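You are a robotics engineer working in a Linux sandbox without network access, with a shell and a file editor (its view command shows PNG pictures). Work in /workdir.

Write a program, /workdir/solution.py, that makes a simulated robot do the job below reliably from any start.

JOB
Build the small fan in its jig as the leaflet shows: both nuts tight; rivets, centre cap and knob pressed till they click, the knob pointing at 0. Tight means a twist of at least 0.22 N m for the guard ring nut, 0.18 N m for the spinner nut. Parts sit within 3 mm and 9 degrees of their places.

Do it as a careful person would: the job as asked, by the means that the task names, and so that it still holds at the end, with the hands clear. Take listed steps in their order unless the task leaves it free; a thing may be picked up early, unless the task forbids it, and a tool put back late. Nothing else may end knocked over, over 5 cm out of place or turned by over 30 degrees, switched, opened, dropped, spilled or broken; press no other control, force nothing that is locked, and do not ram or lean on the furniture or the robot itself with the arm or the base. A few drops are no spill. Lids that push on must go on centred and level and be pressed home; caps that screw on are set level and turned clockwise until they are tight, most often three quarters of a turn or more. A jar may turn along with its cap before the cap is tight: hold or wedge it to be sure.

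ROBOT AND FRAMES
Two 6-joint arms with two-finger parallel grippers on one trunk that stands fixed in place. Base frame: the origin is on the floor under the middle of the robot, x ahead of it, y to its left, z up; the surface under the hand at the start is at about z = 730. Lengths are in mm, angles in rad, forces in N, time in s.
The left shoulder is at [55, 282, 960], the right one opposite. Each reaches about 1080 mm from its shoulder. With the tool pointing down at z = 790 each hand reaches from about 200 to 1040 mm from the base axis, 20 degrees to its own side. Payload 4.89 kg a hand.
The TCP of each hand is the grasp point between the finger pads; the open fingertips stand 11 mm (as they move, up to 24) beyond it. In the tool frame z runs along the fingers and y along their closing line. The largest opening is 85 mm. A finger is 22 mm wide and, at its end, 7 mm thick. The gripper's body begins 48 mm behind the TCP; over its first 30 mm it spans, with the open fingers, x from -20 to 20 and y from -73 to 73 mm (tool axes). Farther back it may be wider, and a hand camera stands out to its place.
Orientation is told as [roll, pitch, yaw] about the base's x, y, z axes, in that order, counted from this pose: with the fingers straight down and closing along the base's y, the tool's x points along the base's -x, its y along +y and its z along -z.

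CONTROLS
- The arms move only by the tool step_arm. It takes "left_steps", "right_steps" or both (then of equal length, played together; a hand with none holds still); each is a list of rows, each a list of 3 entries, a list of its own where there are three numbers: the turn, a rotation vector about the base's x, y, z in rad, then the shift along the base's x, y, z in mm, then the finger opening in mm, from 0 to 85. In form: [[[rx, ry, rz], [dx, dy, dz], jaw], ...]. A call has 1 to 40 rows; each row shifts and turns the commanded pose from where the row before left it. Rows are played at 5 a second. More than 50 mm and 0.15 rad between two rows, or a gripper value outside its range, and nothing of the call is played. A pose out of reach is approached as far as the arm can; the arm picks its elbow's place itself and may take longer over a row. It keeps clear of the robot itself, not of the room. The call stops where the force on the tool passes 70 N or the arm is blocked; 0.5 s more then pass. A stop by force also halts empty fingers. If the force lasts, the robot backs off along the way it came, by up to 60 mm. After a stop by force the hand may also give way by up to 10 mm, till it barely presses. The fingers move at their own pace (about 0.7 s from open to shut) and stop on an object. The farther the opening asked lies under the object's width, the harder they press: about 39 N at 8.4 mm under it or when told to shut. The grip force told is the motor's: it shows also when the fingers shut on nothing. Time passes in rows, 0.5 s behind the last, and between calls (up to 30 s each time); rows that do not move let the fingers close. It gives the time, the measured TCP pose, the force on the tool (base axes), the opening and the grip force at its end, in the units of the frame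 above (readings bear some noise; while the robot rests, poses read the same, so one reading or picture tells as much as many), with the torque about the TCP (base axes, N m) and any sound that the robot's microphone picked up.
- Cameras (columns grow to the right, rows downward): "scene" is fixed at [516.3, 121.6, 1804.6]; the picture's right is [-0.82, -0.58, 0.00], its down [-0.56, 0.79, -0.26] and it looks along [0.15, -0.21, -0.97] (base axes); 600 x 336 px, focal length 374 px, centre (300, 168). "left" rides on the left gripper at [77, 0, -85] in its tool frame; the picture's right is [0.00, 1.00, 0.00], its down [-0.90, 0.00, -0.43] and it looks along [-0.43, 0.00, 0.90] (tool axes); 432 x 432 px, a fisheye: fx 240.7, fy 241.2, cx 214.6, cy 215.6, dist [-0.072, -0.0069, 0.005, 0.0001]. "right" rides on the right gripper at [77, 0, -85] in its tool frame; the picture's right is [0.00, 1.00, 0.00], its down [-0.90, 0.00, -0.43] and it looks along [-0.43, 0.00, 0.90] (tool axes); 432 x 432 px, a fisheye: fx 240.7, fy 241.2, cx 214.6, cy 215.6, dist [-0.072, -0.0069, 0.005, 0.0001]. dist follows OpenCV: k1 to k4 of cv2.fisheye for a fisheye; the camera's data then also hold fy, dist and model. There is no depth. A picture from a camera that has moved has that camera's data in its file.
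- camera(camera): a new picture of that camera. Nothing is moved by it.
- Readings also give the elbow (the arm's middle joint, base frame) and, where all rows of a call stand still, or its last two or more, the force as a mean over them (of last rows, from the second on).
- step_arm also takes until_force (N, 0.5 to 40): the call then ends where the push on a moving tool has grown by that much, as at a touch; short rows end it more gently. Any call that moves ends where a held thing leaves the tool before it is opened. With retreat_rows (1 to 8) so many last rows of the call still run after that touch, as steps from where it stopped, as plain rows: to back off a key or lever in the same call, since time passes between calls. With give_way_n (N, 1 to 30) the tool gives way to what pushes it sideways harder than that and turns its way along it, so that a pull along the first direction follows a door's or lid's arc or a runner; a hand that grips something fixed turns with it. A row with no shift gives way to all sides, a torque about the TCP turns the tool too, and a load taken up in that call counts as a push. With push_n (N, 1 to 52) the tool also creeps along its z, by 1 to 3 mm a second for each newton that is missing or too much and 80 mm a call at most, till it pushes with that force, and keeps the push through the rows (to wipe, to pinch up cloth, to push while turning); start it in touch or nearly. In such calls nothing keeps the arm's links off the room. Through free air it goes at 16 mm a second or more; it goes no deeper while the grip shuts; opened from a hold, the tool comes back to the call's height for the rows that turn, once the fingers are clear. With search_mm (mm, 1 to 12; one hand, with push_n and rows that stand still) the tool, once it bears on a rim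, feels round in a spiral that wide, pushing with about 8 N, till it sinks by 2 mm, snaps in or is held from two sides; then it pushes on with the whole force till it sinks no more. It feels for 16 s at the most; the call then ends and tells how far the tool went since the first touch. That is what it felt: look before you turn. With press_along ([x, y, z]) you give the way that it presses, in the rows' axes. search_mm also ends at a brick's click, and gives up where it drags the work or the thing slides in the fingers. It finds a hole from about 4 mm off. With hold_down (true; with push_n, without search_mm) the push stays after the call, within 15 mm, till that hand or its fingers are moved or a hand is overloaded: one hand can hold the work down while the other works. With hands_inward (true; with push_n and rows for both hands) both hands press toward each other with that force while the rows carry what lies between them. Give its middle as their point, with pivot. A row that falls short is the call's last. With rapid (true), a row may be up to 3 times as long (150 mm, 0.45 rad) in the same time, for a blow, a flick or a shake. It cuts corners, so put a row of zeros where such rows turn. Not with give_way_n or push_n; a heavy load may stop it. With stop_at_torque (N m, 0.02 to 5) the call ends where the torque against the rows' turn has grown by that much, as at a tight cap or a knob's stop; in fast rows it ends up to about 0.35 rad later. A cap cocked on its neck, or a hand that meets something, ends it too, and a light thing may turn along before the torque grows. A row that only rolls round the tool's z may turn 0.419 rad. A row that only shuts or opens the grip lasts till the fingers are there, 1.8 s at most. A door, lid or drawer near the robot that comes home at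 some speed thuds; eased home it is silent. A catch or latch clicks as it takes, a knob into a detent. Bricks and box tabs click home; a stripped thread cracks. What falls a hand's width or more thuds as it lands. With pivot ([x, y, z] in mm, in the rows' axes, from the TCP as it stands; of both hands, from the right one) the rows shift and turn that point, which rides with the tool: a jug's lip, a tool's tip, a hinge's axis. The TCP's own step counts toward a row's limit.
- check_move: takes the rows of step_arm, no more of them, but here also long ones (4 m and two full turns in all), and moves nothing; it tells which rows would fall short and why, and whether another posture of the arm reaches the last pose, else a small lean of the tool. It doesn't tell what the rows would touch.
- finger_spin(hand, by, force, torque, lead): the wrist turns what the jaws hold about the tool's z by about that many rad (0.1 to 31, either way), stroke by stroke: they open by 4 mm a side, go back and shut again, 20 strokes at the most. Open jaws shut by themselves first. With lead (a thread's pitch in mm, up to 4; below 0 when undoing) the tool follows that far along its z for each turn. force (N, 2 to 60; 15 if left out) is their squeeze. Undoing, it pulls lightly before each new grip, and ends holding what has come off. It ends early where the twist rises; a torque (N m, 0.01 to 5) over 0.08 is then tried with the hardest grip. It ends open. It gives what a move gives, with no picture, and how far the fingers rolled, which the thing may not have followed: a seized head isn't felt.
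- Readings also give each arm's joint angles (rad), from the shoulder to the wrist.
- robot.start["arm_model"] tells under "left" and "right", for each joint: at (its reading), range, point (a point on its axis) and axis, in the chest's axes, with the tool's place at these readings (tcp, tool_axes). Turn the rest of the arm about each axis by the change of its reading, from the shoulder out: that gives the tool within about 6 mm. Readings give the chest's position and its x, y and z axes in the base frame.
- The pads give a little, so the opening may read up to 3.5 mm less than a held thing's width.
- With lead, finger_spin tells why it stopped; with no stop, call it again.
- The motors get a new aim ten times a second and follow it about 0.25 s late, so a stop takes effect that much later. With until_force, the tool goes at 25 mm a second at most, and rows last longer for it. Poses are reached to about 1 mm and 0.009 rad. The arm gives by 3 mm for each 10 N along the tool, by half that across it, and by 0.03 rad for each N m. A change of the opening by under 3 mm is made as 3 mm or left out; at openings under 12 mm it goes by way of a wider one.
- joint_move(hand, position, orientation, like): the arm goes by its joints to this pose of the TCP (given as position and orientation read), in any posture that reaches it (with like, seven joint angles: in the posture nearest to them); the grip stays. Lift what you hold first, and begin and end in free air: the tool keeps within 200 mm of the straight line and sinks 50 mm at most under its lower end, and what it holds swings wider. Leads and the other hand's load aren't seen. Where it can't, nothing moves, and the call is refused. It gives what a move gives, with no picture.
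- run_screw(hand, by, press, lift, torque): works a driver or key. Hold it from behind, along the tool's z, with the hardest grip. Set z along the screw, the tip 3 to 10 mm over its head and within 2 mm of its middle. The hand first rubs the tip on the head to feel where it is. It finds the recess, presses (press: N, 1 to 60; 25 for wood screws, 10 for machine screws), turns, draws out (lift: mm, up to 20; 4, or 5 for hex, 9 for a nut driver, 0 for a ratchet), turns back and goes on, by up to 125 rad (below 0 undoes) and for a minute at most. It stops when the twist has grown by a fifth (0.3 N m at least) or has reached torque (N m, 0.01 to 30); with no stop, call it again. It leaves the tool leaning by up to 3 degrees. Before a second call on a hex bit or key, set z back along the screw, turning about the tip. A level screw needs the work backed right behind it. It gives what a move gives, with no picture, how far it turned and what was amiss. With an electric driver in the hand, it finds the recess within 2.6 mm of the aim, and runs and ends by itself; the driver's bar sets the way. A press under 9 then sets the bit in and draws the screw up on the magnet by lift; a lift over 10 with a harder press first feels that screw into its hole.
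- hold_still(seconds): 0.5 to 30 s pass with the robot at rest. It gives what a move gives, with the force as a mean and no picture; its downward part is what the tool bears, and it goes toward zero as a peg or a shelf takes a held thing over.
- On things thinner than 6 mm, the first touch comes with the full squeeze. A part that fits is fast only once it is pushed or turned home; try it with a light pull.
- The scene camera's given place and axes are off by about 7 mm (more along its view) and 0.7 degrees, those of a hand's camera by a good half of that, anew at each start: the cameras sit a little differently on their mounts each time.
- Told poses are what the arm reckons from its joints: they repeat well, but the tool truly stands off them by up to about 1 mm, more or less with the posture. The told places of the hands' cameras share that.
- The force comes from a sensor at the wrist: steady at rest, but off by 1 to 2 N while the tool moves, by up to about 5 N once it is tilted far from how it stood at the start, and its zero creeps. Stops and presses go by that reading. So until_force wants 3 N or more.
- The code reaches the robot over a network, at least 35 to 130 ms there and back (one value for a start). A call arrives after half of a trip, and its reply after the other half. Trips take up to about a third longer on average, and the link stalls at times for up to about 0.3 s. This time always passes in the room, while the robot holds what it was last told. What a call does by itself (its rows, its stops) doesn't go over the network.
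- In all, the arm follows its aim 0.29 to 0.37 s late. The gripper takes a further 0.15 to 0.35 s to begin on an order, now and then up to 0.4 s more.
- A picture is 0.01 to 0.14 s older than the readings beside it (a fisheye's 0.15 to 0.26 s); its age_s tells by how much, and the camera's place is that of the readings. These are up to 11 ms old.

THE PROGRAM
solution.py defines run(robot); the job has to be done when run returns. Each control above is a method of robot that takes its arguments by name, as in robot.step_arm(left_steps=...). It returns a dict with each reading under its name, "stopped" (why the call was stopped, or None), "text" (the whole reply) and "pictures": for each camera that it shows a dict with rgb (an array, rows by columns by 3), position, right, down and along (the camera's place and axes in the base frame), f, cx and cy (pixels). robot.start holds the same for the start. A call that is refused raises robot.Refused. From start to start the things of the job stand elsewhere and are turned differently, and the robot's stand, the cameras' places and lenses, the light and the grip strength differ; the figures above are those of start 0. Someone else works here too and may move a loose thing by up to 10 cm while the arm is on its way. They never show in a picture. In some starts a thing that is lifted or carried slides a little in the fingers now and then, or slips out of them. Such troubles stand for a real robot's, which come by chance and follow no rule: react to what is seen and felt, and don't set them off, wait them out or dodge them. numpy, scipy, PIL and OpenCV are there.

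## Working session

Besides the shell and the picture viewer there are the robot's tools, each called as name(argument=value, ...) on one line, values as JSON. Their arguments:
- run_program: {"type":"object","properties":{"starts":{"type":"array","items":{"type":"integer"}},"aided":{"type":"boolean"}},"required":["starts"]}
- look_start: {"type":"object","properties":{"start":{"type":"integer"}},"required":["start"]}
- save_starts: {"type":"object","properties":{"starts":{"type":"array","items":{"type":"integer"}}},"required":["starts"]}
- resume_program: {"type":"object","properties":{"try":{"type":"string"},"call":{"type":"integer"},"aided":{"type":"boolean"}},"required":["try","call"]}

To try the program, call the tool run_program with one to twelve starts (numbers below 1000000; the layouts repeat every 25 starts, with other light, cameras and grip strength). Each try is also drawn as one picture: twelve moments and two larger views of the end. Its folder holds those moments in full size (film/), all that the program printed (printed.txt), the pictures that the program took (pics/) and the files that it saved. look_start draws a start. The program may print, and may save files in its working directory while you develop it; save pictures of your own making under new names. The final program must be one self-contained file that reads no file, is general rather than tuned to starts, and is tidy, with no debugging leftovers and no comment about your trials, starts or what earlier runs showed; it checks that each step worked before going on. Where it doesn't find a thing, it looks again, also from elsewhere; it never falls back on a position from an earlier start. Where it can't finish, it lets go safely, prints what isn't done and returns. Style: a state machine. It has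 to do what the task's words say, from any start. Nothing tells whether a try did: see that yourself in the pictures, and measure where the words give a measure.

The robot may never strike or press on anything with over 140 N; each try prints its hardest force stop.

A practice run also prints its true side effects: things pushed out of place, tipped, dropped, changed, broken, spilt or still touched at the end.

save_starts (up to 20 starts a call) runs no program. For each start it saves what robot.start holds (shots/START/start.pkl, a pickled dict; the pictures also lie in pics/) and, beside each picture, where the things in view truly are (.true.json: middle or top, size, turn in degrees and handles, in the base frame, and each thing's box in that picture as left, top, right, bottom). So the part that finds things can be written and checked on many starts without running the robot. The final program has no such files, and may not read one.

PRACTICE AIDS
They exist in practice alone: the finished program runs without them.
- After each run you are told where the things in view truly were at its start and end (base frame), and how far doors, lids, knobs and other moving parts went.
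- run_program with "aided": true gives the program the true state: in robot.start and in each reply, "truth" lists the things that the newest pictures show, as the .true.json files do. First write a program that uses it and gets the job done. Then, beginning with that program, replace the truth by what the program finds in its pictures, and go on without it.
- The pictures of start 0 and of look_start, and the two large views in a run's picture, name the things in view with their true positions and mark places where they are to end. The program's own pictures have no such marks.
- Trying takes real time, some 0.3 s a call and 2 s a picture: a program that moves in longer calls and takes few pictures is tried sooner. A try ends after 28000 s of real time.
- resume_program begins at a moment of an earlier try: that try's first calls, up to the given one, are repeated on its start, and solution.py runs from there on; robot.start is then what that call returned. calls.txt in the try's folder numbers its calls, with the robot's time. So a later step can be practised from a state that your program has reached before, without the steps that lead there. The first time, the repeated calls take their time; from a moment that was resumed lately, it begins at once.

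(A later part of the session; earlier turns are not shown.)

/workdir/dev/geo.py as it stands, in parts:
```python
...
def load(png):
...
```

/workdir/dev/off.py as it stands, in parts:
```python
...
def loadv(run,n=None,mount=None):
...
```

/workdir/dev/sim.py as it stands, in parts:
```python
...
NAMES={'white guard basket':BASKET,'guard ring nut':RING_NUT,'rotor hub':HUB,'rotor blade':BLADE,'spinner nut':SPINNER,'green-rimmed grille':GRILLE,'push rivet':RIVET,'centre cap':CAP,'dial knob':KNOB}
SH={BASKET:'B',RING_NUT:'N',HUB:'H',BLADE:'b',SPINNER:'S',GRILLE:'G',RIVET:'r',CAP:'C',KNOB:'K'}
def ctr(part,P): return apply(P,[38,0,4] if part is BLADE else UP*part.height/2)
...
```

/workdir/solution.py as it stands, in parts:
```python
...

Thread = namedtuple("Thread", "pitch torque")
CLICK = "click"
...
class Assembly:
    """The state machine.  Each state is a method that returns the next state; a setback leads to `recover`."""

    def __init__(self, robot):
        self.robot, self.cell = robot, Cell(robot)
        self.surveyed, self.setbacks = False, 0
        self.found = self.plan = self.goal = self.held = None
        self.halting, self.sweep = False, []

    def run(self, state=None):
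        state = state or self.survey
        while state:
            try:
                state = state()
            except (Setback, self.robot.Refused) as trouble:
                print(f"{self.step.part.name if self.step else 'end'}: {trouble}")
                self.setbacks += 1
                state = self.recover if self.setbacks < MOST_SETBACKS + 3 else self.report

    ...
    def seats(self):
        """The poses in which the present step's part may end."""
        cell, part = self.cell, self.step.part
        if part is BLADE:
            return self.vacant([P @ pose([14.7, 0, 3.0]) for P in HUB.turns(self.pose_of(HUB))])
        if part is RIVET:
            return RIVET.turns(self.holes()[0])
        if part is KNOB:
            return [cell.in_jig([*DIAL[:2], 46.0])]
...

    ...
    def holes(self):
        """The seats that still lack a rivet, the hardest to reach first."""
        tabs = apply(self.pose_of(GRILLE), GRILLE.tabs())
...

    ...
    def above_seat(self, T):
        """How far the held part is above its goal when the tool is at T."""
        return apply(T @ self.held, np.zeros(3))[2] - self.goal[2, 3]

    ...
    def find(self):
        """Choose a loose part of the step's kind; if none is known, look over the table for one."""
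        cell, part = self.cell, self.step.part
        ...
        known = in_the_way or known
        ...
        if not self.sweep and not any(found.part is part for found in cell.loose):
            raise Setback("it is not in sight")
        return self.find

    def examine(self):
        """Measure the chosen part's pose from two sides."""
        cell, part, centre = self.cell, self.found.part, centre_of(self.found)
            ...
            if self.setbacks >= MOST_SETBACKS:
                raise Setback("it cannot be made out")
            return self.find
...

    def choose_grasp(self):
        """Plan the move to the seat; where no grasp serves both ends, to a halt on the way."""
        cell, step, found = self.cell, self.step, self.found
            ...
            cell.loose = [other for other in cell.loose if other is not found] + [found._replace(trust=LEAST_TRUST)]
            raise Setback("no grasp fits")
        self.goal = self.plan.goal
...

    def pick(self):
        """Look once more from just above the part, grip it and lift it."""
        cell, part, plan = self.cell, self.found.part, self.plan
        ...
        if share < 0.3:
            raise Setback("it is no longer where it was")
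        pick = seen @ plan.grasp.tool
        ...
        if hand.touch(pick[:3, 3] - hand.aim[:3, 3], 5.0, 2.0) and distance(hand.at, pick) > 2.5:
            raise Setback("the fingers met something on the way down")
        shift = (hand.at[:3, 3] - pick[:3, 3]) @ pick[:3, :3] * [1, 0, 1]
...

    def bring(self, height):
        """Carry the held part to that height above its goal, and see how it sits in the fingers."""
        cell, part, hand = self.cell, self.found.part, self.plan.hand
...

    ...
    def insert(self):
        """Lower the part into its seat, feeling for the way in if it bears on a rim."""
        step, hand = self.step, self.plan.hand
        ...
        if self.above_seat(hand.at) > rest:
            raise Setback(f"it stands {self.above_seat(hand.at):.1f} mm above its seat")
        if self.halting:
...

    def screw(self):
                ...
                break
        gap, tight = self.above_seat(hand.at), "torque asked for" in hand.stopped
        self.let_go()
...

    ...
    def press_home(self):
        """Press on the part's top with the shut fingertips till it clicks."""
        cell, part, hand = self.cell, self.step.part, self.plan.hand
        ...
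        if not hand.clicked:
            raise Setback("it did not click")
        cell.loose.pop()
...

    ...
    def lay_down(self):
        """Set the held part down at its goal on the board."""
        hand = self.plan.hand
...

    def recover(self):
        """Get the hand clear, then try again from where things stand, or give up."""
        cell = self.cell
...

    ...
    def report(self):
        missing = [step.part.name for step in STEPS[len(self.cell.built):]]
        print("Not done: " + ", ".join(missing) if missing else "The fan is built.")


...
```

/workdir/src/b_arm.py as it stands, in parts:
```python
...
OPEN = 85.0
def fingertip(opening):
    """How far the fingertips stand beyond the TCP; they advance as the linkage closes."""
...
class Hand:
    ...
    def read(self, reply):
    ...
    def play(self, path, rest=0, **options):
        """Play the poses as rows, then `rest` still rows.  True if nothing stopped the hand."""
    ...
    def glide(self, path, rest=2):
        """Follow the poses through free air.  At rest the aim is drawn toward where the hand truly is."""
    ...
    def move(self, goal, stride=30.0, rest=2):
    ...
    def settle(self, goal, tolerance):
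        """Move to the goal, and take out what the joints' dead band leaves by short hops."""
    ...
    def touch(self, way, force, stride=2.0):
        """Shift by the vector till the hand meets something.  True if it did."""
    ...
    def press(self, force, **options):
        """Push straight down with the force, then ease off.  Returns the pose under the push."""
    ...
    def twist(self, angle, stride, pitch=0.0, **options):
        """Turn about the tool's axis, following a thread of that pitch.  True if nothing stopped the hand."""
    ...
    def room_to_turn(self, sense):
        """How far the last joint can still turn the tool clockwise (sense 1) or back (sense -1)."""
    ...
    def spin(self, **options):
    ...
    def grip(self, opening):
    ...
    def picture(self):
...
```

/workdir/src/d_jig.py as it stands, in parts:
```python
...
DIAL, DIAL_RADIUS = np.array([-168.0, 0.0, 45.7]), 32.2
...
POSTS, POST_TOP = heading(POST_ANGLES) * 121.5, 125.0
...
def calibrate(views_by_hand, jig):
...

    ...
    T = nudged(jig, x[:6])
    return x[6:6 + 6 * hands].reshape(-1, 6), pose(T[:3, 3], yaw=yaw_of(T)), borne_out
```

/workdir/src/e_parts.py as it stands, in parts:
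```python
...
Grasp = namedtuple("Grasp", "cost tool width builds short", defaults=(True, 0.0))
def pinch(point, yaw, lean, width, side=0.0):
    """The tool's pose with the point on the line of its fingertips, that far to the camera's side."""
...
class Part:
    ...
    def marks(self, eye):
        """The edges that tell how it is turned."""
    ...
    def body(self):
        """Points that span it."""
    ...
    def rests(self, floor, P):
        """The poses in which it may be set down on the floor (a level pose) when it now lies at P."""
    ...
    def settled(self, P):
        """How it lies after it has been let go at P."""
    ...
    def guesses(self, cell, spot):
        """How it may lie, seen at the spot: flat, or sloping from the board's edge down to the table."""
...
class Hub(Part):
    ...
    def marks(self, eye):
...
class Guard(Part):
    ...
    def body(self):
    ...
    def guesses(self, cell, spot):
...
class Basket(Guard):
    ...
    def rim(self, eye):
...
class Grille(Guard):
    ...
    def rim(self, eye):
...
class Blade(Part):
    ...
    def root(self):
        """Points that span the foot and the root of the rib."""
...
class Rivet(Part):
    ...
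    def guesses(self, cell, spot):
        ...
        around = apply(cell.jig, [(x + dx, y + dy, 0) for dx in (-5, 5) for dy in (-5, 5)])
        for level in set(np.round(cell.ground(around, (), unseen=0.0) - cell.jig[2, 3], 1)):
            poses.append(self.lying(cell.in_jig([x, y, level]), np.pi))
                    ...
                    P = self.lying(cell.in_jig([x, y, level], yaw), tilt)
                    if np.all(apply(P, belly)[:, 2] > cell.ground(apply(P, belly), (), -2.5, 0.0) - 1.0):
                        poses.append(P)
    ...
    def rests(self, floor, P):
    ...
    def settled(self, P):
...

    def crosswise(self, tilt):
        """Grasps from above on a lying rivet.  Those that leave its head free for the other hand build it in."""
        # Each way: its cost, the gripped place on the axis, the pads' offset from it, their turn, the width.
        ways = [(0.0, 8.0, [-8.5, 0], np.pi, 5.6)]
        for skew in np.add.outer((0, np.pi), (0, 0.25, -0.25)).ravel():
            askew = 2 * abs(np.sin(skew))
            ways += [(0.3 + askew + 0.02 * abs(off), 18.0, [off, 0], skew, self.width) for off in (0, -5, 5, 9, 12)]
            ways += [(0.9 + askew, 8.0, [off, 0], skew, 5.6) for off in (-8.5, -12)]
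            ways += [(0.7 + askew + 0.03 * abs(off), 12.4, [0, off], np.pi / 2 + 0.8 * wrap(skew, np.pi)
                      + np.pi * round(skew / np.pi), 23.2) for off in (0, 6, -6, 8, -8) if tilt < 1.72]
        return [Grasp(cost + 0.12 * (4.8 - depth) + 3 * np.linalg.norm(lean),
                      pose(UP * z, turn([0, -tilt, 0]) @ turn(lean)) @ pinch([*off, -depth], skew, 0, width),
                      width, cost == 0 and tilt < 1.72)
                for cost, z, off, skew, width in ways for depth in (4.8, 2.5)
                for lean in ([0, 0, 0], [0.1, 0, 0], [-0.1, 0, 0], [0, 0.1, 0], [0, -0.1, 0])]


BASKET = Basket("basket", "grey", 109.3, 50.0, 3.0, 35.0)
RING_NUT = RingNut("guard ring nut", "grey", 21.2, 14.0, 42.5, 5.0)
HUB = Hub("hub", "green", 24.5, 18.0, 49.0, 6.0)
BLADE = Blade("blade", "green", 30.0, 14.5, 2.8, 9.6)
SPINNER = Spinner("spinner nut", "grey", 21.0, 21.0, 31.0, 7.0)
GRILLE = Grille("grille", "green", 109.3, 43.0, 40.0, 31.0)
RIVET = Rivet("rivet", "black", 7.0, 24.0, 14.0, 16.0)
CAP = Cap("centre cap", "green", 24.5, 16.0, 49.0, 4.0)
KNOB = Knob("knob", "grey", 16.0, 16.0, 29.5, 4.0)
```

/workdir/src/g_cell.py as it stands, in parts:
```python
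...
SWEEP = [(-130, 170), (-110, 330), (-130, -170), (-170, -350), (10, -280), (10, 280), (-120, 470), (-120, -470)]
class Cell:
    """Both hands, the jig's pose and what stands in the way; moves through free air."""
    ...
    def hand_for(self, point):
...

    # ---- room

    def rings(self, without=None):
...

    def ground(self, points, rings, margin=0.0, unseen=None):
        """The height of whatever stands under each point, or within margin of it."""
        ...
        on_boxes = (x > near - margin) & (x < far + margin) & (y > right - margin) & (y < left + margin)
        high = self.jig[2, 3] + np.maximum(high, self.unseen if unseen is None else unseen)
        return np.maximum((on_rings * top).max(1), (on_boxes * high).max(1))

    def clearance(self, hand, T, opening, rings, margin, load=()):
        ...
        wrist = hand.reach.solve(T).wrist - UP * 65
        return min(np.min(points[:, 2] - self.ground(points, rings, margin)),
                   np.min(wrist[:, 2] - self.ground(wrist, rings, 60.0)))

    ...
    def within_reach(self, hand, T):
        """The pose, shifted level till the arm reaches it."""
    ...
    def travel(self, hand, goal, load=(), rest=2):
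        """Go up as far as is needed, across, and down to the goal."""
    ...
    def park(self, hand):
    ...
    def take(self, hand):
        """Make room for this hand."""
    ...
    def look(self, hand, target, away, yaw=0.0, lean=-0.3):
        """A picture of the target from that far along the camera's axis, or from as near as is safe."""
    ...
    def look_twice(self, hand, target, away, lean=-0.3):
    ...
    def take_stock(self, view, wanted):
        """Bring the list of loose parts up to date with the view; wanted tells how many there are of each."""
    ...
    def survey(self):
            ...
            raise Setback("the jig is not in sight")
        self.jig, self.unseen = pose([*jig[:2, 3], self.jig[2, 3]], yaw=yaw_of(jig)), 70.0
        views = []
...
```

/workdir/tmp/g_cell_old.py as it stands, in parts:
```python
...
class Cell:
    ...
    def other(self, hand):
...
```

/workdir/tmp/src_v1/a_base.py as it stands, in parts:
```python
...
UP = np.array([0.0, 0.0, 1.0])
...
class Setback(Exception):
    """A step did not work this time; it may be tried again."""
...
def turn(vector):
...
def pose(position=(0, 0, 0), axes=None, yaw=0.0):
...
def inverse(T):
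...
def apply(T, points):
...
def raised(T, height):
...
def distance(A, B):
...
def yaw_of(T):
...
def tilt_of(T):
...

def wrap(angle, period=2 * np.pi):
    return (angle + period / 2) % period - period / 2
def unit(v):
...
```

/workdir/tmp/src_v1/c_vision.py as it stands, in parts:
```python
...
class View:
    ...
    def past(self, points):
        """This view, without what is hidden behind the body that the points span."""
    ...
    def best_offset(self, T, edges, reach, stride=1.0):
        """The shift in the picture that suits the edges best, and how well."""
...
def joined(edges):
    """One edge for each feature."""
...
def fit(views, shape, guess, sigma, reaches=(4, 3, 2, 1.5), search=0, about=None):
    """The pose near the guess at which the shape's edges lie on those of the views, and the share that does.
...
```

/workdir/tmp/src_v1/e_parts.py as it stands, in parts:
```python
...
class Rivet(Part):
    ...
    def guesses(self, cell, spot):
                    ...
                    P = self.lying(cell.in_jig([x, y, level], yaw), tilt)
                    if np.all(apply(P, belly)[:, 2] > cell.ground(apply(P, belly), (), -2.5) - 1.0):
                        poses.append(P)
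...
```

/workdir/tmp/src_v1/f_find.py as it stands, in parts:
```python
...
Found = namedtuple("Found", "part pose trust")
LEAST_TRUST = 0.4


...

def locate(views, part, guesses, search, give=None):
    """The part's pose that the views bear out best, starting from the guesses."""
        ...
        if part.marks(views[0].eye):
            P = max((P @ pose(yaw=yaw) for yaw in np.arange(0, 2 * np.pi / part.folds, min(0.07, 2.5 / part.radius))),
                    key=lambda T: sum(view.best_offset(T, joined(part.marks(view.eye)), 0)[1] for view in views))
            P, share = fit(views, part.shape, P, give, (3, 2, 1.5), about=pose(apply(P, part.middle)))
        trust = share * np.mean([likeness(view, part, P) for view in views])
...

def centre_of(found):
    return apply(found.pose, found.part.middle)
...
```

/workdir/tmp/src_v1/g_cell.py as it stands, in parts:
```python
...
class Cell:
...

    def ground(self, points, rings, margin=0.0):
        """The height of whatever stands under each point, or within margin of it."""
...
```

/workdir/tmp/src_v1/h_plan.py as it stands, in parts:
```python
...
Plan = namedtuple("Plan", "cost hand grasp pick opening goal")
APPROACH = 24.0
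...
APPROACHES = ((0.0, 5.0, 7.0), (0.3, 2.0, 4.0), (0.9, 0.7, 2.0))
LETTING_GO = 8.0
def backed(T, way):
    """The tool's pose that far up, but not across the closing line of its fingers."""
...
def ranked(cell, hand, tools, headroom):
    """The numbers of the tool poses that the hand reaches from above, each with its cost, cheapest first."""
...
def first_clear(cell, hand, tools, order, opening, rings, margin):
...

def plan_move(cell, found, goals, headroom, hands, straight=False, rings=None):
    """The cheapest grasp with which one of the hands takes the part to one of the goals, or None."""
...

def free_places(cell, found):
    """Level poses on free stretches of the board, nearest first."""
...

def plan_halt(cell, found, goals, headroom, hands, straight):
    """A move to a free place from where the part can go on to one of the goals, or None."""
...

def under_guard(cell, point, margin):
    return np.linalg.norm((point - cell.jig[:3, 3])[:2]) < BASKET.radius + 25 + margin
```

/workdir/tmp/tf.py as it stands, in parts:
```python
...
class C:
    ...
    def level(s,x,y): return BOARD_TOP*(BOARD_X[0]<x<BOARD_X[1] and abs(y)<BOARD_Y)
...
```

```bash
cd /workdir && python3 - <<'E'
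def sub(f,a,b,n=1):
    s=open(f).read(); assert s.count(a)>=1,(f,a); assert n==0 or s.count(a)==n,(f,a,s.count(a)); open(f,'w').write(s.replace(a,b))
f='src/g_cell.py'
sub(f,"def ground(self, points, rings, margin=0.0, unseen=None):","def ground(self, points, rings, margin=0.0):")
sub(f,"""        high = self.jig[2, 3] + np.maximum(high, self.unseen if unseen is None else unseen)
        return np.maximum((on_rings * top).max(1), (on_boxes * high).max(1))
""","""        return np.maximum((on_rings * top).max(1), (on_boxes * (self.jig[2, 3] + high)).max(1))
""")
sub(f,"""        return min(np.min(points[:, 2] - self.ground(points, rings, margin)),
""","""        return min(np.min(points[:, 2] - np.maximum(self.ground(points, rings, margin), self.jig[2, 3] + self.unseen)),
""")
f='src/e_parts.py'
sub(f,"cell.ground(around, (), unseen=0.0)","cell.ground(around, ())")
sub(f,"(), -2.5, 0.0)","(), -2.5)")
s=open(f).read()
a=s.index("    def crosswise(self, tilt):"); b=s.index("BASKET = Basket(")
s=s[:a]+'''    def crosswise(self, tilt):
        """Grasps from above on a lying rivet; the one that leaves its head to the other hand serves to build."""
        # Each way: its cost, the gripped place on the axis, the pads' offset from it, their turn, the width.
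        ways = [(0.3 + 0.02 * abs(off), 18.0, [off, 0], 0, self.width) for off in (0, -5, 5, 9, 12)]
        ways += [(0.9, 8.0, [off, 0], 0, 5.6) for off in (-8.5, -12)]
        ways += [(0.7 + 0.03 * abs(off), 12.4, [0, off], np.pi / 2, 23.2) for off in (0, 6, -6, 8, -8) if tilt < 1.72]
        ways = [(cost + 2 * abs(skew), z, off, yaw + flip + skew, width)
                for cost, z, off, yaw, width in ways for flip in (0, np.pi) for skew in (0, 0.22, -0.22)]
        leans = ([0, 0, 0], [0.1, 0, 0], [-0.1, 0, 0], [0, 0.1, 0], [0, -0.1, 0])
        return [Grasp(cost + 0.12 * (4.8 - depth) + 3 * np.linalg.norm(lean),
                      pose(UP * z, turn([0, -tilt, 0]) @ turn(lean)) @ pinch([*off, -depth], yaw, 0, width),
                      width, cost == 0 and tilt < 1.72)
                for cost, z, off, yaw, width in [(0, 8.0, [-8.5, 0], np.pi, 5.6), *ways]
                for depth in (4.8, 2.5) for lean in leans]


'''+s[b:]
open(f,'w').write(s)

f='src/h_plan.py'
s=open(f).read()
a=s.index("def plan_move("); b=s.index("def free_places(")
s=s[:a]+'''def plan_put(cell, hand, grasp, goals, headroom, rings):
    """The cheapest of the goals at which the hand can let go of a part that it holds so, with its cost."""
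    tools = [raised(P @ grasp.tool, grasp.short) for P in goals]
    cost, k = first_clear(cell, hand, tools, ranked(cell, hand, tools, headroom - grasp.short),
                          grasp.width + LETTING_GO, rings, 1.2)
    return cost, None if k is None else goals[k]


def plan_move(cell, found, goals, headroom, building, rings=None):
    """The cheapest grasp with which a hand takes the part to one of the goals, or None."""
    part, rings = found.part, cell.rings(without=found) if rings is None else rings
    lies, best = part.turns(found.pose), Plan(np.inf, *[None] * 5)
    grasps = [grasp for grasp in part.grasps(found.pose) if grasp.builds or not building]
    for grasp in sorted(grasps, key=lambda grasp: grasp.cost):
        if grasp.cost >= best.cost:
            break
        picks = [P @ grasp.tool for P in lies]
        for hand in cell.hands_for(found):
            order = ranked(cell, hand, picks, APPROACH)
            if first_clear(cell, hand, picks, order, grasp.width + 2 * APPROACHES[-1][2], rings, 0.7)[1] is None:
                continue
            put_cost, goal = plan_put(cell, hand, grasp, goals, headroom, rings)
            base = grasp.cost + put_cost + 0.1 * (hand is not cell.hand_for(found.pose[:3, 3]))
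            for extra, margin, gap in APPROACHES:
                if base + extra >= best.cost:
                    break
                opening = grasp.width + 2 * gap
                cost, pick = first_clear(cell, hand, picks, order, opening, rings, margin)
                if base + extra + cost < best.cost:
                    best = Plan(base + extra + cost, hand, grasp, picks[pick], opening, goal)
    return best if best.hand else None


'''+s[b:]
a=s.index("def plan_halt("); b=s.index("def under_guard(")
s=s[:a]+'''def resting(found, floor):
    """The poses in which the part may be set down on the floor."""
    return [T for P in found.part.rests(floor, found.pose) for T in found.part.turns(P)]


def plan_halt(cell, found, goals, headroom):
    """A move to a free place from where the part can go on to one of the goals, or None."""
    part, rings = found.part, cell.rings(without=found)

    def roomy(P):
        plan = plan_move(cell, Found(part, part.settled(P), 1.0), goals, headroom, True, rings)
        return plan and plan.opening - plan.grasp.width > 13

    for floor in free_places(cell, found)[:8 if part is RIVET else 200]:
        onward = [P for P in part.rests(floor, found.pose) if roomy(P)]
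        plan = onward and plan_move(cell, found, [T for P in onward for T in part.turns(P)], APPROACH, False)
        if plan:
            return plan
    return None


def plan_aside(cell, found):
    """A move to a free place well away from the guards' seat, or None."""
    places = [floor for floor in free_places(cell, found) if not under_guard(cell, floor[:3, 3], found.part.radius + 40)]
    plans = (plan_move(cell, found, resting(found, floor), APPROACH, False) for floor in places[:20])
    return next((plan for plan in plans if plan), None)


def plan_press(cell, top, rings):
    """The hand that presses best on that point with its shut fingertips, and its pose."""
    tools = [pinch(top + UP * 2 * np.sin(lean), yaw, lean, 0, 9.0 * (lean > 0))
             for lean in np.arange(0, 0.7, 0.12) for yaw in np.arange(24) * np.pi / 12]
    options = []
    for hand in (cell.right, cell.left):
        cost, k = first_clear(cell, hand, tools, ranked(cell, hand, tools, 10.0), 0, rings, 0.5)
        if k is not None:
            options.append((cost + 0.03 * (distance(hand.aim, tools[k]) > 250), hand, tools[k]))
    if not options:
        raise Setback("its top is out of reach")
    return min(options, key=lambda option: option[0])[1:]


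'''+s[b:]
open(f,'w').write(s)

f='src/g_cell.py'
sub(f,"""    # ---- room
""","""    def hands_for(self, found):
        \"\"\"The hands that may take the part.  A lying rivet goes from the right hand to the left.\"\"\"
        far_right = apply(inverse(self.jig), centre_of(found))[1] < -150
        lying = found.part is RIVET and tilt_of(found.pose) > 0.5
        return [self.right] if far_right or lying else [self.left, self.right]

    # ---- room
""")

f='src/f_find.py'
sub(f,"""def locate(views, part, guesses, search, give=None):""","""def best_turn(views, part, P, span):
    \"\"\"The pose turned about its own axis, by up to the span either way, so that its marks are borne out best.\"\"\"
    turns = [P @ pose(yaw=yaw) for yaw in np.arange(-span, span, min(0.07, 2.0 / part.radius))]
    return max(turns, key=lambda T: sum(
        view.best_offset(T, joined(part.marks(apply(inverse(T), view.eye))), 0)[1] for view in views))


def locate(views, part, guesses, search, give=None):""")
sub(f,"""            P = max((P @ pose(yaw=yaw) for yaw in np.arange(0, 2 * np.pi / part.folds, min(0.07, 2.5 / part.radius))),
                    key=lambda T: sum(view.best_offset(T, joined(part.marks(view.eye)), 0)[1] for view in views))
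""","""            P = best_turn(views, part, P, np.pi / part.folds)
""")
sub(f,"""def centre_of(found):""","""def in_hand(view, part, held):
    \"\"\"How the part sits in the fingers (its pose in the tool frame), and the share of its edges that show it.

    It is sought close to where it was held, and then farther off, as it may have slid.
    \"\"\"
    pads, guess = view.tool @ pose([0, 0, fingertip(view.opening) - 5]), view.tool @ held
    close = (1.0, 0.5, 0.4, 0.01, 0.012, part.play)
    best, best_share = fit([view], part.shape, guess, close, (4, 3, 2, 1.5), 0, pads)
    P, _ = fit([view], part.outline, guess, (4, 0.6, 3, 0.015, 0.12, part.play), (6, 4, 3, 2), 8, pads)
    if part.marks(view.eye):
        P = best_turn([view], part, P, 0.15)
    P, share = fit([view], part.shape, P, close, (3, 2, 1.5), 0, pads)
    if share > best_share + 0.04:
        best, best_share = P, share
    return (inverse(view.tool) @ best if best_share > 0.3 else held), best_share


def centre_of(found):""")
E
cat > tmp/th2.py <<'E'
exec(open('/workdir/dev/sim.py').read())
PARTS={p.name:p for p in SH}; TN={v:k for k,v in NAMES.items()}
for r in sys.argv[1:]:
  for f in sorted(glob.glob(f'/workdir/runs/{r}/fit*_bring_*.pkl')):
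    name,guess,P,ns=pickle.load(open(f,'rb')); part=PARTS[name]; v=loadv('/workdir/runs/'+r,ns[0])
    held=inverse(v.tool)@guess; t0=time.time()
    pads=v.tool@pose([0,0,fingertip(v.opening)-5])
    c,cs=fit([v],part.shape,guess,(1.0,0.5,0.4,0.01,0.012,part.play),(4,3,2,1.5),0,pads)
    h,sh=in_hand(v,part,held); Q=v.tool@h
    t=min([t for t in v.truth if t['name']==TN[part]],key=lambda t:np.linalg.norm(t['centre']-ctr(part,Q)))
    y=lambda P:np.degrees(wrap(yaw_of(P)-np.radians(t['yaw']+90*(part is not BLADE)),2*np.pi/part.folds)) if part.folds else 0
    print(ns[0],name[:8],'close %.2f'%cs,(ctr(part,c)-t['centre']).round(1),'%.1f'%y(c),'' if sh==cs else 'WIDE %.2f %s %.1f tilt %.0f/%d'%(sh,(ctr(part,Q)-t['centre']).round(1),y(Q),np.degrees(tilt_of(Q)),t['tilt']))
E
python3 tmp/th2.py 019_start9 019_start2 019_start10
```

```text
47 guard ri close 0.74 [-0.1  0.2  1.3] 0.0 
65 basket close 0.45 [-0.1 -0.3  1.1] -3.3 WIDE 0.60 [ 0.1 -0.1  0.6] -0.0 tilt 2/2
89 guard ri close 0.53 [-0.   0.5  1. ] 0.0 
111 hub close 0.81 [0.1 0.5 1.5] 0.2 
134 blade close 0.75 [-0.   0.5  0.8] 0.1 
158 blade close 0.75 [-0.1  1.1  0.7] 0.3 WIDE 0.89 [-3.3  1.5  3.1] 0.4 tilt 3/1
180 blade close 0.85 [ 1.2 -0.1  0.5] 0.5 WIDE 0.97 [2.9 2.4 4.7] 0.4 tilt 3/2
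205 spinner  close 0.46 [0.1 0.7 1. ] 0.0 WIDE 0.61 [ 2.7  0.2 -7. ] 0.0 tilt 8/1
227 grille close 0.57 [ 1.1  0.5 -0.7] 0.3 
250 rivet close 0.90 [1.2 0.3 0.3] 0.0 WIDE 1.00 [ 4.   1.9 -2.1] 0.0 tilt 1/2
277 rivet close 0.35 [-0.5  0.7  0.6] 0.0 WIDE 0.80 [ 3.2 -0.8 -3.2] 0.0 tilt 2/1
305 rivet close 0.42 [ 1.3 -1.3  0.4] 0.0 WIDE 0.97 [ 6.9  2.  -6.8] 0.0 tilt 87/92
323 rivet close 0.62 [-1.2  0.1 -0.2] 0.0 WIDE 1.00 [4.9 0.  2.9] 0.0 tilt 1/2
327 rivet close 0.62 [-0.5  0.5 -0.2] 0.0 WIDE 1.00 [5.2 0.4 2.8] 0.0 tilt 0/2
331 rivet close 0.71 [-0.7  0.5  0.3] 0.0 WIDE 1.00 [4.6 0.4 3.1] 0.0 tilt 0/2
337 rivet close 0.71 [-0.2  0.7 -0.5] 0.0 WIDE 1.00 [5.  0.6 2.3] 0.0 tilt 1/3
47 basket close 0.58 [-0.   0.3 -0.3] -0.1 
73 guard ri close 0.55 [-1.3  0.   0.2] 0.0 
96 hub close 0.80 [-0.7  0.3 -0.2] 0.0 
119 blade close 0.94 [-0.  -1.  -0.9] 0.1 WIDE 1.00 [1.1 0.9 1.8] -0.0 tilt 3/1
141 blade close 0.83 [-1.4 -0.5 -0.5] -0.5 
165 blade close 0.92 [-0.4  0.2 -1.2] 0.1 WIDE 1.00 [-2.   0.1  4.7] -0.1 tilt 3/0
183 blade close 0.82 [-1.5  1.5 -0.3] -0.1 
210 spinner  close 0.47 [-0.9 -0.6 -0.3] 0.0 WIDE 0.64 [ 1.7  0.1 -6.1] 0.0 tilt 11/7
232 grille close 0.48 [-0.2  0.6 -0.5] -0.4 WIDE 0.54 [ 0.2  0.8 -1.3] -0.4 tilt 2/1
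257 grille close 0.57 [-0.4  0.1 -1.3] -0.2 
280 rivet close 1.00 [ 1.2  1.3 -1. ] 0.0 
334 rivet close 0.69 [-0.2 -1.  -0.4] 0.0 WIDE 0.78 [ 1.7 -0.9 -2.9] 0.0 tilt 91/90
352 rivet close 0.80 [-1.6 -0.1 -0.3] 0.0 WIDE 0.95 [ 0.4 -0.1 -2.8] 0.0 tilt 91/88
370 rivet close 0.91 [0.4 0.5 0.6] 0.0 WIDE 1.00 [2.8 1.2 2.2] 0.0 tilt 2/1
375 rivet close 0.86 [0.2 0.1 1.3] 0.0 WIDE 1.00 [2.2 0.7 2.7] 0.0 tilt 2/1
380 rivet close 0.86 [1.2 0.3 1.6] 0.0 WIDE 1.00 [3.2 0.9 3.1] 0.0 tilt 3/1
386 rivet close 1.00 [1.3 0.9 1.1] 0.0 
391 rivet close 1.00 [1.1 0.8 1.3] 0.0 
396 rivet close 1.00 [1.  0.9 1.9] 0.0 
48 basket close 0.61 [ 0.  -0.4  0.2] 0.6 
72 guard ri close 0.52 [-0.7  0.7  0.5] 0.0 
94 hub close 0.87 [-1.8  0.6  1.3] 0.1 
100 hub close 0.89 [-1.5  0.5  1.4] 0.1 
123 blade close 0.81 [ 0.3 -0.2 -0.2] 0.0 WIDE 1.00 [-1.9 -0.   5.9] 0.2 tilt 3/2
146 blade close 0.89 [-1.9 -2.3 -0.8] -0.8 
168 blade close 0.94 [ 1.  -1.4  0.9] -0.4 
192 spinner  close 0.43 [-0.8  0.5 -0. ] 0.0 WIDE 0.60 [ 2.  -1.  -7.3] 0.0 tilt 10/1
214 grille close 0.56 [-0.6 -0.6 -0.6] 0.8 
240 rivet close 0.50 [-0.6 -0.8 -0.9] 0.0 
260 rivet close 0.50 [-0.6 -0.5 -0.2] 0.0 
280 rivet close 0.55 [-0.1 -1.1  0.2] 0.0 
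300 rivet close 0.55 [-1.4 -0.7 -0.8] 0.0 
321 centre c close 0.79 [-0.6 -0.5 -2.3] 0.0 
342 knob close 0.41 [ 1.  -0.1  0.4] -0.2 WIDE 0.47 [-5.   2.3  7.2] -4.0 tilt 14/1
```

```bash
cd /workdir && python3 - <<'E'
f='src/f_find.py'
s=open(f).read()
a=s.index("def in_hand("); b=s.index("def centre_of(")
s=s[:a]+'''def in_hand(view, part, held):
    """How the part sits in the fingers (its pose in the tool frame), and the share of its edges that show it."""
    pads, give = view.tool @ pose([0, 0, fingertip(view.opening) - 5]), (1.0, 0.5, 0.4, 0.01, 0.012, part.play)
    P, share = fit([view], part.shape, view.tool @ held, give, (4, 3, 2, 1.5), 0, pads)
    if isinstance(part, Guard):
        turned, turned_share = fit([view], part.shape, best_turn([view], part, P, 0.15), give, (4, 3, 2, 1.5), 0, pads)
        P, share = (turned, turned_share) if turned_share > share else (P, share)
    return (inverse(view.tool) @ P if share > 0.3 else held), share


'''+s[b:]
open(f,'w').write(s)
E
python3 tmp/th2.py 019_start9 019_start2 019_start10 | grep -i "basket\|grille"
cat > src/i_job.py <<'E'


# ---------------------------------------------------------------- the job

Thread = namedtuple("Thread", "pitch torque")
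CLICK = "click"
# entry: how far above its seat the part may first meet something.  rest: how far above it the part stands,
# at most, once it has gone in and before it is fastened.  askew: how far it may be turned there.
Step = namedtuple("Step", "part entry rest askew fastening")
STEPS = [Step(BASKET, 48.0, 2.5, 0.016, None), Step(RING_NUT, 45.0, 15.0, np.pi, Thread(2.0, 0.34)),
         Step(HUB, 27.0, 2.5, 0.12, None), *[Step(BLADE, 17.5, 3.0, 0.12, None)] * 3,
         Step(SPINNER, 10.0, 9.5, np.pi, Thread(1.0, 0.29)), Step(GRILLE, 14.0, 3.5, 0.03, None),
         *[Step(RIVET, 16.0, 4.0, np.pi, CLICK)] * 4,
         Step(CAP, 13.0, 3.0, np.pi, CLICK), Step(KNOB, 14.0, 3.0, 0.09, CLICK)]
# Each part's seat: the part that it is centred on (else the motor), and its height.
SEATS = {BASKET: (None, 84.0), RING_NUT: (None, 87.0), HUB: (None, 105.0), SPINNER: (HUB, 123.0),
         GRILLE: (BASKET, 127.5), CAP: (GRILLE, 160.0)}
BLADE_SEAT, RIVET_SEAT, KNOB_SEAT = np.array([14.7, 0.0, 3.0]), 120.0, 46.0
# A lying rivet's pose in the jig frame as it goes from the right hand to the left.
HANDOVER = pose([-100.0, -180.0, 185.0], turn([-np.pi / 4, 0, 0])) @ pose(yaw=np.pi / 2)
MOST_SETBACKS = 9
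TO_SEAT, TO_BOARD, TO_HOLE, TO_LEFT_HAND = "seat", "board", "hole", "left hand"


class Assembly:
    """The state machine.  Each state is a method that returns the next state; a setback leads to `recover`."""

    def __init__(self, robot):
        self.robot, self.cell = robot, Cell(robot)
        self.fan = None                  # the motor's frame; the fan has some play in its jig
        self.setbacks, self.sweep = 0.0, []
        self.found = None                # the loose part that is being dealt with
        self.plan = self.errand = self.goal = None
        self.held, self.misfits = None, 0    # its pose in the tool frame, and its failures to go in from this grip

    def run(self, state=None):
        state = state or self.survey
        while state:
            try:
                state = state()
            except (Setback, self.robot.Refused) as trouble:
                print(f"{self.step.part.name if self.step else 'end'}: {trouble}")
                self.setbacks += 1
                state = self.recover if self.setbacks < MOST_SETBACKS + 4 else self.report

    # ---- what is where

    @property
    def step(self):
        return STEPS[len(self.cell.built)] if len(self.cell.built) < len(STEPS) else None

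    def wanted(self):
        return Counter(step.part for step in STEPS[len(self.cell.built):])

    def pose_of(self, part):
        return next(found.pose for found in self.cell.built if found.part is part)

    def seats(self):
        """The poses in which the present step's part may end."""
        part = self.step.part
        if part is BLADE:
            return self.vacant([P @ pose(BLADE_SEAT) for P in HUB.turns(self.pose_of(HUB))])
        if part is RIVET:
            return RIVET.turns(self.holes()[0])
        if part is KNOB:
            return [self.fan @ pose([*DIAL[:2], KNOB_SEAT])]
        base, height = SEATS[part]
        return part.turns(level(self.pose_of(base) if base else self.fan, self.fan[2, 3] + height))

    def vacant(self, seats):
        return [P for P in seats if all(distance(P, found.pose) > 8 for found in self.cell.built)]

    def holes(self):
        """The seats that still lack a rivet, the hardest to reach first."""
        tabs = apply(self.pose_of(GRILLE), GRILLE.tabs())
        seats = self.vacant([level(pose(tab), self.fan[2, 3] + RIVET_SEAT) for tab in tabs])
        return sorted(seats, key=lambda P: -P[0, 3] - 0.5 * P[1, 3])

    def follow_fan(self, views):
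        """Move the fan, with all that is built on it and the goal, to where the views show its outer guard."""
        cell = self.cell
        guards = [found for found in cell.built if isinstance(found.part, Guard)]
        if guards and self.step.part is not GRILLE:
            before = guards[-1].pose
            P, share = fit(views, guards[-1].part.border, before, (1.5, 1.5, 0.3, 0.002, 0.002, 0.008), search=3)
            if share > 0.3:
                shift = level(P, before[2, 3]) @ inverse(before)
                cell.built = [found._replace(pose=shift @ found.pose) for found in cell.built]
                self.fan, self.goal = shift @ self.fan, shift @ self.goal

    def above_seat(self, T):
        """How far the held part is above its goal when the tool is at T."""
        return (T @ self.held)[2, 3] - self.goal[2, 3]

    # ---- handling

    def holding(self):
        width = self.plan.grasp.width
        return width - min(3.6, 0.6 * width) < self.plan.hand.width < width + 3.5

    def check_grip(self):
        if not self.holding():
            raise Setback(f"the fingers are {self.plan.hand.width:.1f} mm apart, not on the part")

    def lift(self, ways=(3, 7, 12, 18, 26), rest=2):
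        hand = self.plan.hand
        hand.glide([self.cell.within_reach(hand, raised(hand.aim, way)) for way in ways], rest)

    def let_go(self, P):
        """Open the fingers and lift them clear; the part is then loose at that pose."""
        hand = self.plan.hand
        self.held, self.found = None, Found(self.found.part, P, SURE)
        self.cell.loose.append(self.found)
        hand.grip(max(hand.width, self.plan.grasp.width + LETTING_GO))
        self.lift()

    def bring(self, height):
        """Carry the held part to that height above its goal, and see how it sits in the fingers."""
        cell, part, hand = self.cell, self.found.part, self.cell.take(self.plan.hand)
        cell.travel(hand, cell.within_reach(hand, raised(self.goal @ inverse(self.held), height)),
                    apply(self.held, part.body()))
        self.check_grip()
        view = hand.picture()
        self.held, _ = in_hand(view, part, self.held)
        return view

    def look_over(self, target):
        self.cell.take_stock(self.cell.look(self.cell.hand_for(target), target, 280.0), self.wanted())

    # ---- states: finding and taking a part

    def survey(self):
        """Find the jig and see what lies around it."""
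        cell = self.cell
        cell.survey()
        for place in SWEEP[:4]:
            self.look_over(apply(cell.jig, [*place, 20.0]))
        cell.unseen, self.fan = 0.0, cell.jig
        return self.find

    def find(self):
        """Choose a loose part of the step's kind; if none is known, look over the table for one."""
        cell, part = self.cell, self.step.part
        in_the_way = [found for found in cell.loose if part is BASKET and self.setbacks < 3 and found.trust > 0.6
                      and not isinstance(found.part, Guard) and under_guard(cell, centre_of(found), found.part.radius)]
        known = in_the_way or [found for found in cell.loose if found.part is part]
        if known:
            self.found = max(known, key=lambda found: found.trust - 0.25 * tilt_of(found.pose))
            return self.examine
        if not self.sweep:
            last = centre_of(self.found) if self.found else cell.jig[:3, 3]
            places = [apply(cell.jig, [*place, 20.0]) for place in SWEEP]
            self.sweep = sorted([np.array([*last[:2], places[0][2]]), *places], key=lambda p: np.linalg.norm(p - last))
        self.look_over(self.sweep.pop(0))
        if not self.sweep and not any(found.part is part for found in cell.loose):
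            self.setbacks += 2
            raise Setback("it is not in sight")
        return self.find

    def examine(self):
        """Measure the chosen part's pose from two sides."""
        cell, part, centre = self.cell, self.found.part, centre_of(self.found)
        views = cell.look_twice(cell.hand_for(centre), centre, part.viewing)
        cell.take_stock(views[-1], self.wanted())
        if centre[2] - cell.jig[2, 3] > 50:
            found = Found(part, *fit(views, part.shape, self.found.pose, (4, 4, 4, 0.08, 0.08, 0.1), (5, 4, 3, 2, 1.5), 8))
        else:
            found = locate(views, part, part.guesses(cell, centre), 10)
            found = locate(views, part, part.guesses(cell, centre_of(found)), 4) if found.trust > 0.1 else found
        seen = found.trust > LEAST_TRUST
        cell.loose = [other for other in cell.loose if other is not self.found and (
            other.part is not part or np.linalg.norm(centre_of(other) - (centre_of(found) if seen else centre)) > 9)]
        if not seen:
            self.setbacks += 0.34
            if self.setbacks >= MOST_SETBACKS:
                raise Setback("it cannot be made out")
            return self.find
        cell.loose.append(found)
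        self.found, self.sweep = found, []
        return self.choose_grasp

    def choose_grasp(self):
        """Plan the move to the seat; where no grasp serves both ends, to a halt on the way."""
        cell, step, found = self.cell, self.step, self.found
        if found.part is not step.part:
            self.errand, self.plan = TO_BOARD, plan_aside(cell, found)
        else:
            lying = step.part is RIVET and tilt_of(found.pose) > 0.5
            goals, headroom = ([cell.jig @ HANDOVER], 0.0) if lying else (self.seats(), step.entry)
            self.errand, self.plan = TO_LEFT_HAND if lying else TO_SEAT, plan_move(cell, found, goals, headroom, True)
            if not self.plan and step.part is RIVET and not lying:
                self.errand, self.plan = TO_HOLE, plan_move(cell, found, RIVET.turns(self.holes()[-1]), headroom, True)
            if not self.plan:
                self.errand, self.plan = TO_BOARD, plan_halt(cell, found, goals, headroom)
        if not self.plan:
            cell.loose = [other for other in cell.loose if other is not found] + [found._replace(trust=0.1)]
            raise Setback("no grasp fits")
        self.goal = self.plan.goal
        return self.pick

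    def pick(self):
        """Look once more from just above the part, grip it and lift it."""
        cell, part, plan = self.cell, self.found.part, self.plan
        hand, P = cell.take(plan.hand), plan.pick @ inverse(plan.grasp.tool)
        cell.travel(hand, backed(plan.pick, APPROACH), rest=0)
        hand.jaw = plan.opening
        hand.glide([], rest=6)
        seen, share = fit([hand.picture()], part.shape, P, (3, 3, 0.2, 0.005, 0.005, 0.03), (3, 2, 1.5), 6,
                          pose(apply(P, part.middle)))
        if share < 0.3:
            raise Setback("it is no longer where it was")
        pick = seen @ plan.grasp.tool
        hand.settle(backed(pick, 14.0), 0.7)
        if hand.touch(pick[:3, 3] - hand.aim[:3, 3], 5.0, 2.0) and distance(hand.at, pick) > 2.5:
            raise Setback("the fingers met something on the way down")
        shift = (hand.at[:3, 3] - pick[:3, 3]) @ pick[:3, :3] * [1, 0, 1]
        hand.grip(0)
        self.check_grip()
        self.held, self.misfits = inverse(plan.grasp.tool @ pose(shift)), 0
        cell.loose = [other for other in cell.loose if other is not self.found]
        self.lift((2, 5, 9, 14, 19, 25, 32), rest=1)
        self.check_grip()
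        return self.onward()

    def onward(self):
        """The state that goes on with the held part."""
        return {TO_BOARD: self.lay_down, TO_LEFT_HAND: self.hand_over}.get(self.errand, self.carry)

    def hand_over(self):
        """The left hand takes the rivet by its head, from the right hand that holds it by its shank."""
        cell, giver, taker = self.cell, self.cell.right, self.cell.left
        self.bring(0.0)
        grasp = RIVET.grasps(pose())[0]
        pick = giver.at @ self.held @ pose(yaw=np.pi) @ grasp.tool
        taker.jaw = grasp.width + 14.0
        cell.travel(taker, pick @ pose(-UP * 90))
        taker.move(pick @ pose(-UP * 30), 20.0)
        taker.settle(pick @ pose(-UP * 14), 0.7)
        if taker.touch(pick[:3, 3] - taker.aim[:3, 3], 5.0, 2.0) and distance(taker.at, pick) > 2.5:
            taker.move(pick @ pose(-UP * 90), 20.0)
            raise Setback("the left hand's fingers met something")
        taker.grip(0)
        if abs(taker.width - grasp.width) > 3.5:
            taker.grip(grasp.width + 14.0)
            taker.move(pick @ pose(-UP * 90), 20.0)
            raise Setback("the left hand did not get hold of it")
        giver.grip(self.plan.grasp.width + 14.0)
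        self.plan, self.held = self.plan._replace(hand=taker, grasp=grasp, opening=OPEN), inverse(grasp.tool)
        taker.move(pick @ pose(-UP * 60), 10.0)
        return self.choose_hole

    def choose_hole(self):
        """The next hole if the hand reaches it; else any that it reaches, as a halt for the other hand."""
        cell, plan = self.cell, self.plan
        for self.errand, holes in ((TO_SEAT, self.holes()[:1]), (TO_HOLE, self.holes()[1:])):
            _, goal = plan_put(cell, plan.hand, plan.grasp, [P for hole in holes for P in RIVET.turns(hole)],
                               self.step.entry, cell.rings())
            if goal is not None:
                self.goal = goal
                return self.carry
        return self.put_back

    # ---- states: building it in

    def carry(self):
        """Bring the part over its seat, and see where the seat is now."""
        part = self.step.part
        view = self.bring(self.step.entry + 5.0)
        self.follow_fan([view.past(apply(view.tool @ self.held, part.body()))])
        if part is BLADE:
            for P in [view.tool @ self.held] + [found.pose for found in self.cell.built if found.part is BLADE]:
                view = view.past(apply(P, BLADE.root()))
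            self.follow_seat(view, HUB.shape, self.pose_of(HUB), (1.5, 1.5, 0.3, 0.012, 0.012, 0.04))
        if part is KNOB:
            view = view.past(apply(view.tool @ self.held, KNOB.body()))
            self.follow_seat(view, dial_shape, self.fan @ pose(DIAL), (1.5, 1.5, 0.2, 1e-3, 1e-3, 1e-3))
        return self.insert

    def follow_seat(self, view, shape, before, give):
        P, share = fit([view], shape, before, give)
        if share > 0.3:
            self.goal = P @ inverse(before) @ self.goal

    def insert(self):
        """Lower the part into its seat, feeling for the way in if it bears on a rim."""
        step, hand = self.step, self.plan.hand
        hand.clicked, self.misfits = False, self.misfits + 1
        hand.settle(raised(self.goal @ inverse(self.held), step.entry), 0.4 if step.part is BLADE else 0.7)
        hand.touch(-UP * (step.entry + 2.5), 4.0, 1.5)
        on_post = POST_TOP - RIVET_SEAT + 1.3 if step.part is RIVET else 0.0
        if self.above_seat(hand.at) > max(step.rest, on_post) or step.part is CAP:
            hand.press(6.0 if step.part is BLADE else 8.0, search_mm=2.0 if step.part is BLADE else 3.5)
        if step.rest < self.above_seat(hand.at) < on_post:
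            self.draw_to_post()
        self.check_grip()
        if self.above_seat(hand.at) > step.rest:
            raise Setback(f"it stands {self.above_seat(hand.at):.1f} mm above its seat")
        if isinstance(step.fastening, Thread):
            return self.screw
        if step.part is RIVET:
            self.goal = level(hand.at @ self.held, self.goal[2, 3])
        self.let_go(raised(self.goal, 2.5 * (step.fastening is CLICK)))
        if step.part is not RIVET:
            return self.inspect
        return self.accept if hand.clicked else self.find if self.errand == TO_HOLE else self.press_home

    def draw_to_post(self):
        """A rivet that is through the tabs may bear on the post under them: draw it over the post's bore."""
        hand = self.plan.hand
        posts = apply(self.cell.jig, POSTS) - (hand.at @ self.held)[:3, 3]
        way = posts[np.argmin(np.linalg.norm(posts, axis=1))] * [1, 1, 0]
        hand.touch(way + unit(way), 9.0, 1.0)
        hand.touch(-UP * 6.0, 4.0, 1.0)

    def screw(self):
        """Run the nut down its thread stroke by stroke, slowly at the last, then tighten it."""
        hand, thread, width = self.plan.hand, self.step.fastening, self.plan.grasp.width
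        hand.move(raised(hand.aim, -1.0))
        for _ in range(16):
            near = self.above_seat(hand.at) < thread.pitch + 0.7
            if not hand.twist(hand.room_to_turn(1), 0.1 if near else 0.35, thread.pitch, stop_at_torque=0.12):
                break
            if self.above_seat(hand.at) < -2.0:
                break
            hand.grip(width + 10.0)
            hand.twist(-hand.room_to_turn(-1), 0.4)
            hand.grip(width - 3.0)
        for _ in range(3):
            hand.spin(by=4.0, force=20.0, torque=thread.torque, lead=thread.pitch)
            if hand.stopped:
                break
        gap = self.above_seat(hand.at)
        if "torque asked for" not in hand.stopped or gap > 3.0:
            print(f"{self.step.part.name}: it is not tight, {gap:.1f} mm above its seat")
            return self.unscrew
        self.let_go(self.goal)
        return self.accept

    def unscrew(self):
        """Turn a nut that did not run true back off its thread, to set it on anew."""
        hand, thread = self.plan.hand, self.step.fastening
        self.setbacks += 1
        while self.above_seat(hand.at) < self.step.rest - 1.0:
            before = hand.at
            hand.spin(by=-20.0, force=30.0, lead=-thread.pitch)
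            if distance(before, hand.at) < thread.pitch:
                break
        hand.grip(0)
        return self.recover

    def inspect(self):
        """See from two sides that the part sits in its seat."""
        cell, step, part = self.cell, self.step, self.step.part
        target = apply(self.goal, part.middle) if part is KNOB else self.fan[:3, 3] + UP * 125
        views = cell.look_twice(self.plan.hand, target, max(part.viewing, 170.0), 0.0)
        self.follow_fan(views)
        P, share = fit(views, part.shape, self.goal, (3, 3, 2, 0.04, 0.06, 0.06), (5, 4, 3, 2, 1.5), 4)
        if share < 0.25:
            raise Setback("it cannot be seen in its seat")
        shift, guard = P[:3, 3] - self.goal[:3, 3], isinstance(part, Guard)
        if (np.linalg.norm(shift[:2]) > 3.0 or shift[2] > (2.0 if guard else step.rest + 2.0)
                or tilt_of(P) > (0.025 if guard else 0.2 if part is BLADE else 0.1)
                or abs(wrap(yaw_of(P) - yaw_of(self.goal))) > step.askew * (1 + 0.3 * self.setbacks)):
            raise Setback("it does not sit true in its seat")
        self.goal = level(P, self.goal[2, 3])
        return self.press_home if step.fastening is CLICK and not self.plan.hand.clicked else self.accept

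    def press_home(self):
        """Press on the part's top with the shut fingertips till it clicks."""
        cell = self.cell
        hand, T = plan_press(cell, self.goal[:3, 3] + UP * self.step.part.height, cell.rings(without=self.found))
        self.plan, hand.clicked, hand.jaw = self.plan._replace(hand=cell.take(hand)), False, 0.0
        cell.travel(hand, raised(T, 10.0), rest=5)
        hand.touch(-UP * 13.0, 4.0, 1.5)
        for force in (30.0, 51.0, 52.0):
            if not hand.clicked:
                hand.press(force)
        self.lift((4, 12, 22))
        if not hand.clicked:
            raise Setback("it did not click")
        return self.accept

    def accept(self):
        """The step is done."""
        cell = self.cell
        cell.loose = [other for other in cell.loose if other is not self.found]
        cell.built.append(Found(self.step.part, self.goal, SURE))
        self.found, self.setbacks = None, 0.0
        return self.find if self.step else self.finish

    # ---- states: setting down, recovering and ending

    def lay_down(self):
        """Set the held part down at its goal on the board."""
        hand = self.plan.hand
        self.misfits += 1
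        self.bring(12.0)
        hand.move(raised(self.goal @ inverse(self.held), 8.0))
        hand.touch(-UP * 12.0, 4.0, 1.5)
        self.let_go(self.found.part.settled(self.goal))
        return self.find if self.setbacks < MOST_SETBACKS else self.finish

    def put_back(self):
        """Choose a place for the held part, to let go of it and take it anew."""
        cell, plan, part = self.cell, self.plan, self.found.part
        grasp = plan.grasp._replace(tool=inverse(self.held))
        held = Found(part, plan.hand.at @ self.held, SURE)
        places = [part.turns(self.found.pose)] + [resting(held, floor) for floor in free_places(cell, held)[:30]]
        for goals in places:
            _, goal = plan_put(cell, plan.hand, grasp, goals, APPROACH, cell.rings())
            if goal is not None:
                self.errand, self.goal = TO_BOARD, goal
                return self.lay_down
        raise Setback("there is no place to put it down")

    def recover(self):
        """Get the hand clear, then try again from where things stand, or give up."""
        if self.fan is None:
            return self.survey if self.setbacks < 3 else self.finish
        if self.step and self.plan:
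            hand = self.plan.hand
            hand.play([], rest=4)
            if self.held is not None and not self.holding():
                self.found, self.held = Found(self.found.part, hand.at @ self.held, 0.0), None
            if self.held is None:
                hand.grip(max(hand.width, self.plan.opening) if hand.width > 1 else 0)
            self.lift()
        if self.held is not None:
            return self.onward() if self.misfits < 2 and self.setbacks < MOST_SETBACKS else self.put_back
        return self.find if self.step and self.setbacks < MOST_SETBACKS else self.finish

    def finish(self):
        for hand in (self.cell.right, self.cell.left):
            self.cell.park(hand)
        return self.report

    def report(self):
        missing = [step.part.name for step in STEPS[len(self.cell.built):]]
        print("Not done: " + ", ".join(missing) if missing else "The fan is built.")


def run(robot):
    Assembly(robot).run()
E
python3 - <<'E'
def sub(f,a,b,n=1):
    s=open(f).read(); assert s.count(a)>=1,(f,a); assert n==0 or s.count(a)==n,(f,a,s.count(a)); open(f,'w').write(s.replace(a,b))
sub('/workdir/src/a_base.py','''def wrap(angle''','''def level(T, height):
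    """T set level at that height."""
    return pose([*T[:2, 3], height], yaw=yaw_of(T))


def wrap(angle''')
sub('/workdir/src/f_find.py',"LEAST_TRUST = 0.4\n","LEAST_TRUST, SURE = 0.4, 2.0\n")
sub('/workdir/src/g_cell.py',"pose([*jig[:2, 3], self.jig[2, 3]], yaw=yaw_of(jig)), 70.0","level(jig, self.jig[2, 3]), 70.0")
sub('/workdir/src/d_jig.py',"pose(T[:3, 3], yaw=yaw_of(T)), borne_out","level(T, T[2, 3]), borne_out")
E
grep -n "level" src/e_parts.py src/c_vision.py src/f_find.py src/h_plan.py | head -20
```

```text
65 basket close 0.45 [-0.1 -0.3  1.1] -3.3 WIDE 0.58 [0.1 0.2 1. ] -0.1 tilt 2/2
227 grille close 0.57 [ 1.1  0.5 -0.7] 0.3 WIDE 0.61 [ 1.2  0.7 -1.1] 0.3 tilt 1/0
47 basket close 0.58 [-0.   0.3 -0.3] -0.1 WIDE 0.59 [-0.   0.2 -0.5] -0.1 tilt 1/1
232 grille close 0.48 [-0.2  0.6 -0.5] -0.4 WIDE 0.52 [ 0.   0.9 -0.9] -0.4 tilt 1/1
257 grille close 0.57 [-0.4  0.1 -1.3] -0.2 
48 basket close 0.61 [ 0.  -0.4  0.2] 0.6 
214 grille close 0.56 [-0.6 -0.6 -0.6] 0.8 
src/e_parts.py:74:        """The poses in which it may be set down on the floor (a level pose) when it now lies at P."""
src/e_parts.py:87:        poses = [cell.in_jig([x, y, level]) for level, likely in (
src/e_parts.py:346:        for level in set(np.round(cell.ground(around, ()) - cell.jig[2, 3], 1)):
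src/e_parts.py:347:            poses.append(self.lying(cell.in_jig([x, y, level]), np.pi))
src/e_parts.py:350:                    P = self.lying(cell.in_jig([x, y, level], yaw), tilt)
src/c_vision.py:134:    """A level circle whose inside (or, with inward, whose outside) is rich in the feature."""
src/c_vision.py:148:    """The sides of a nearly level polygon that is rich in the feature; corners run anticlockwise."""
```

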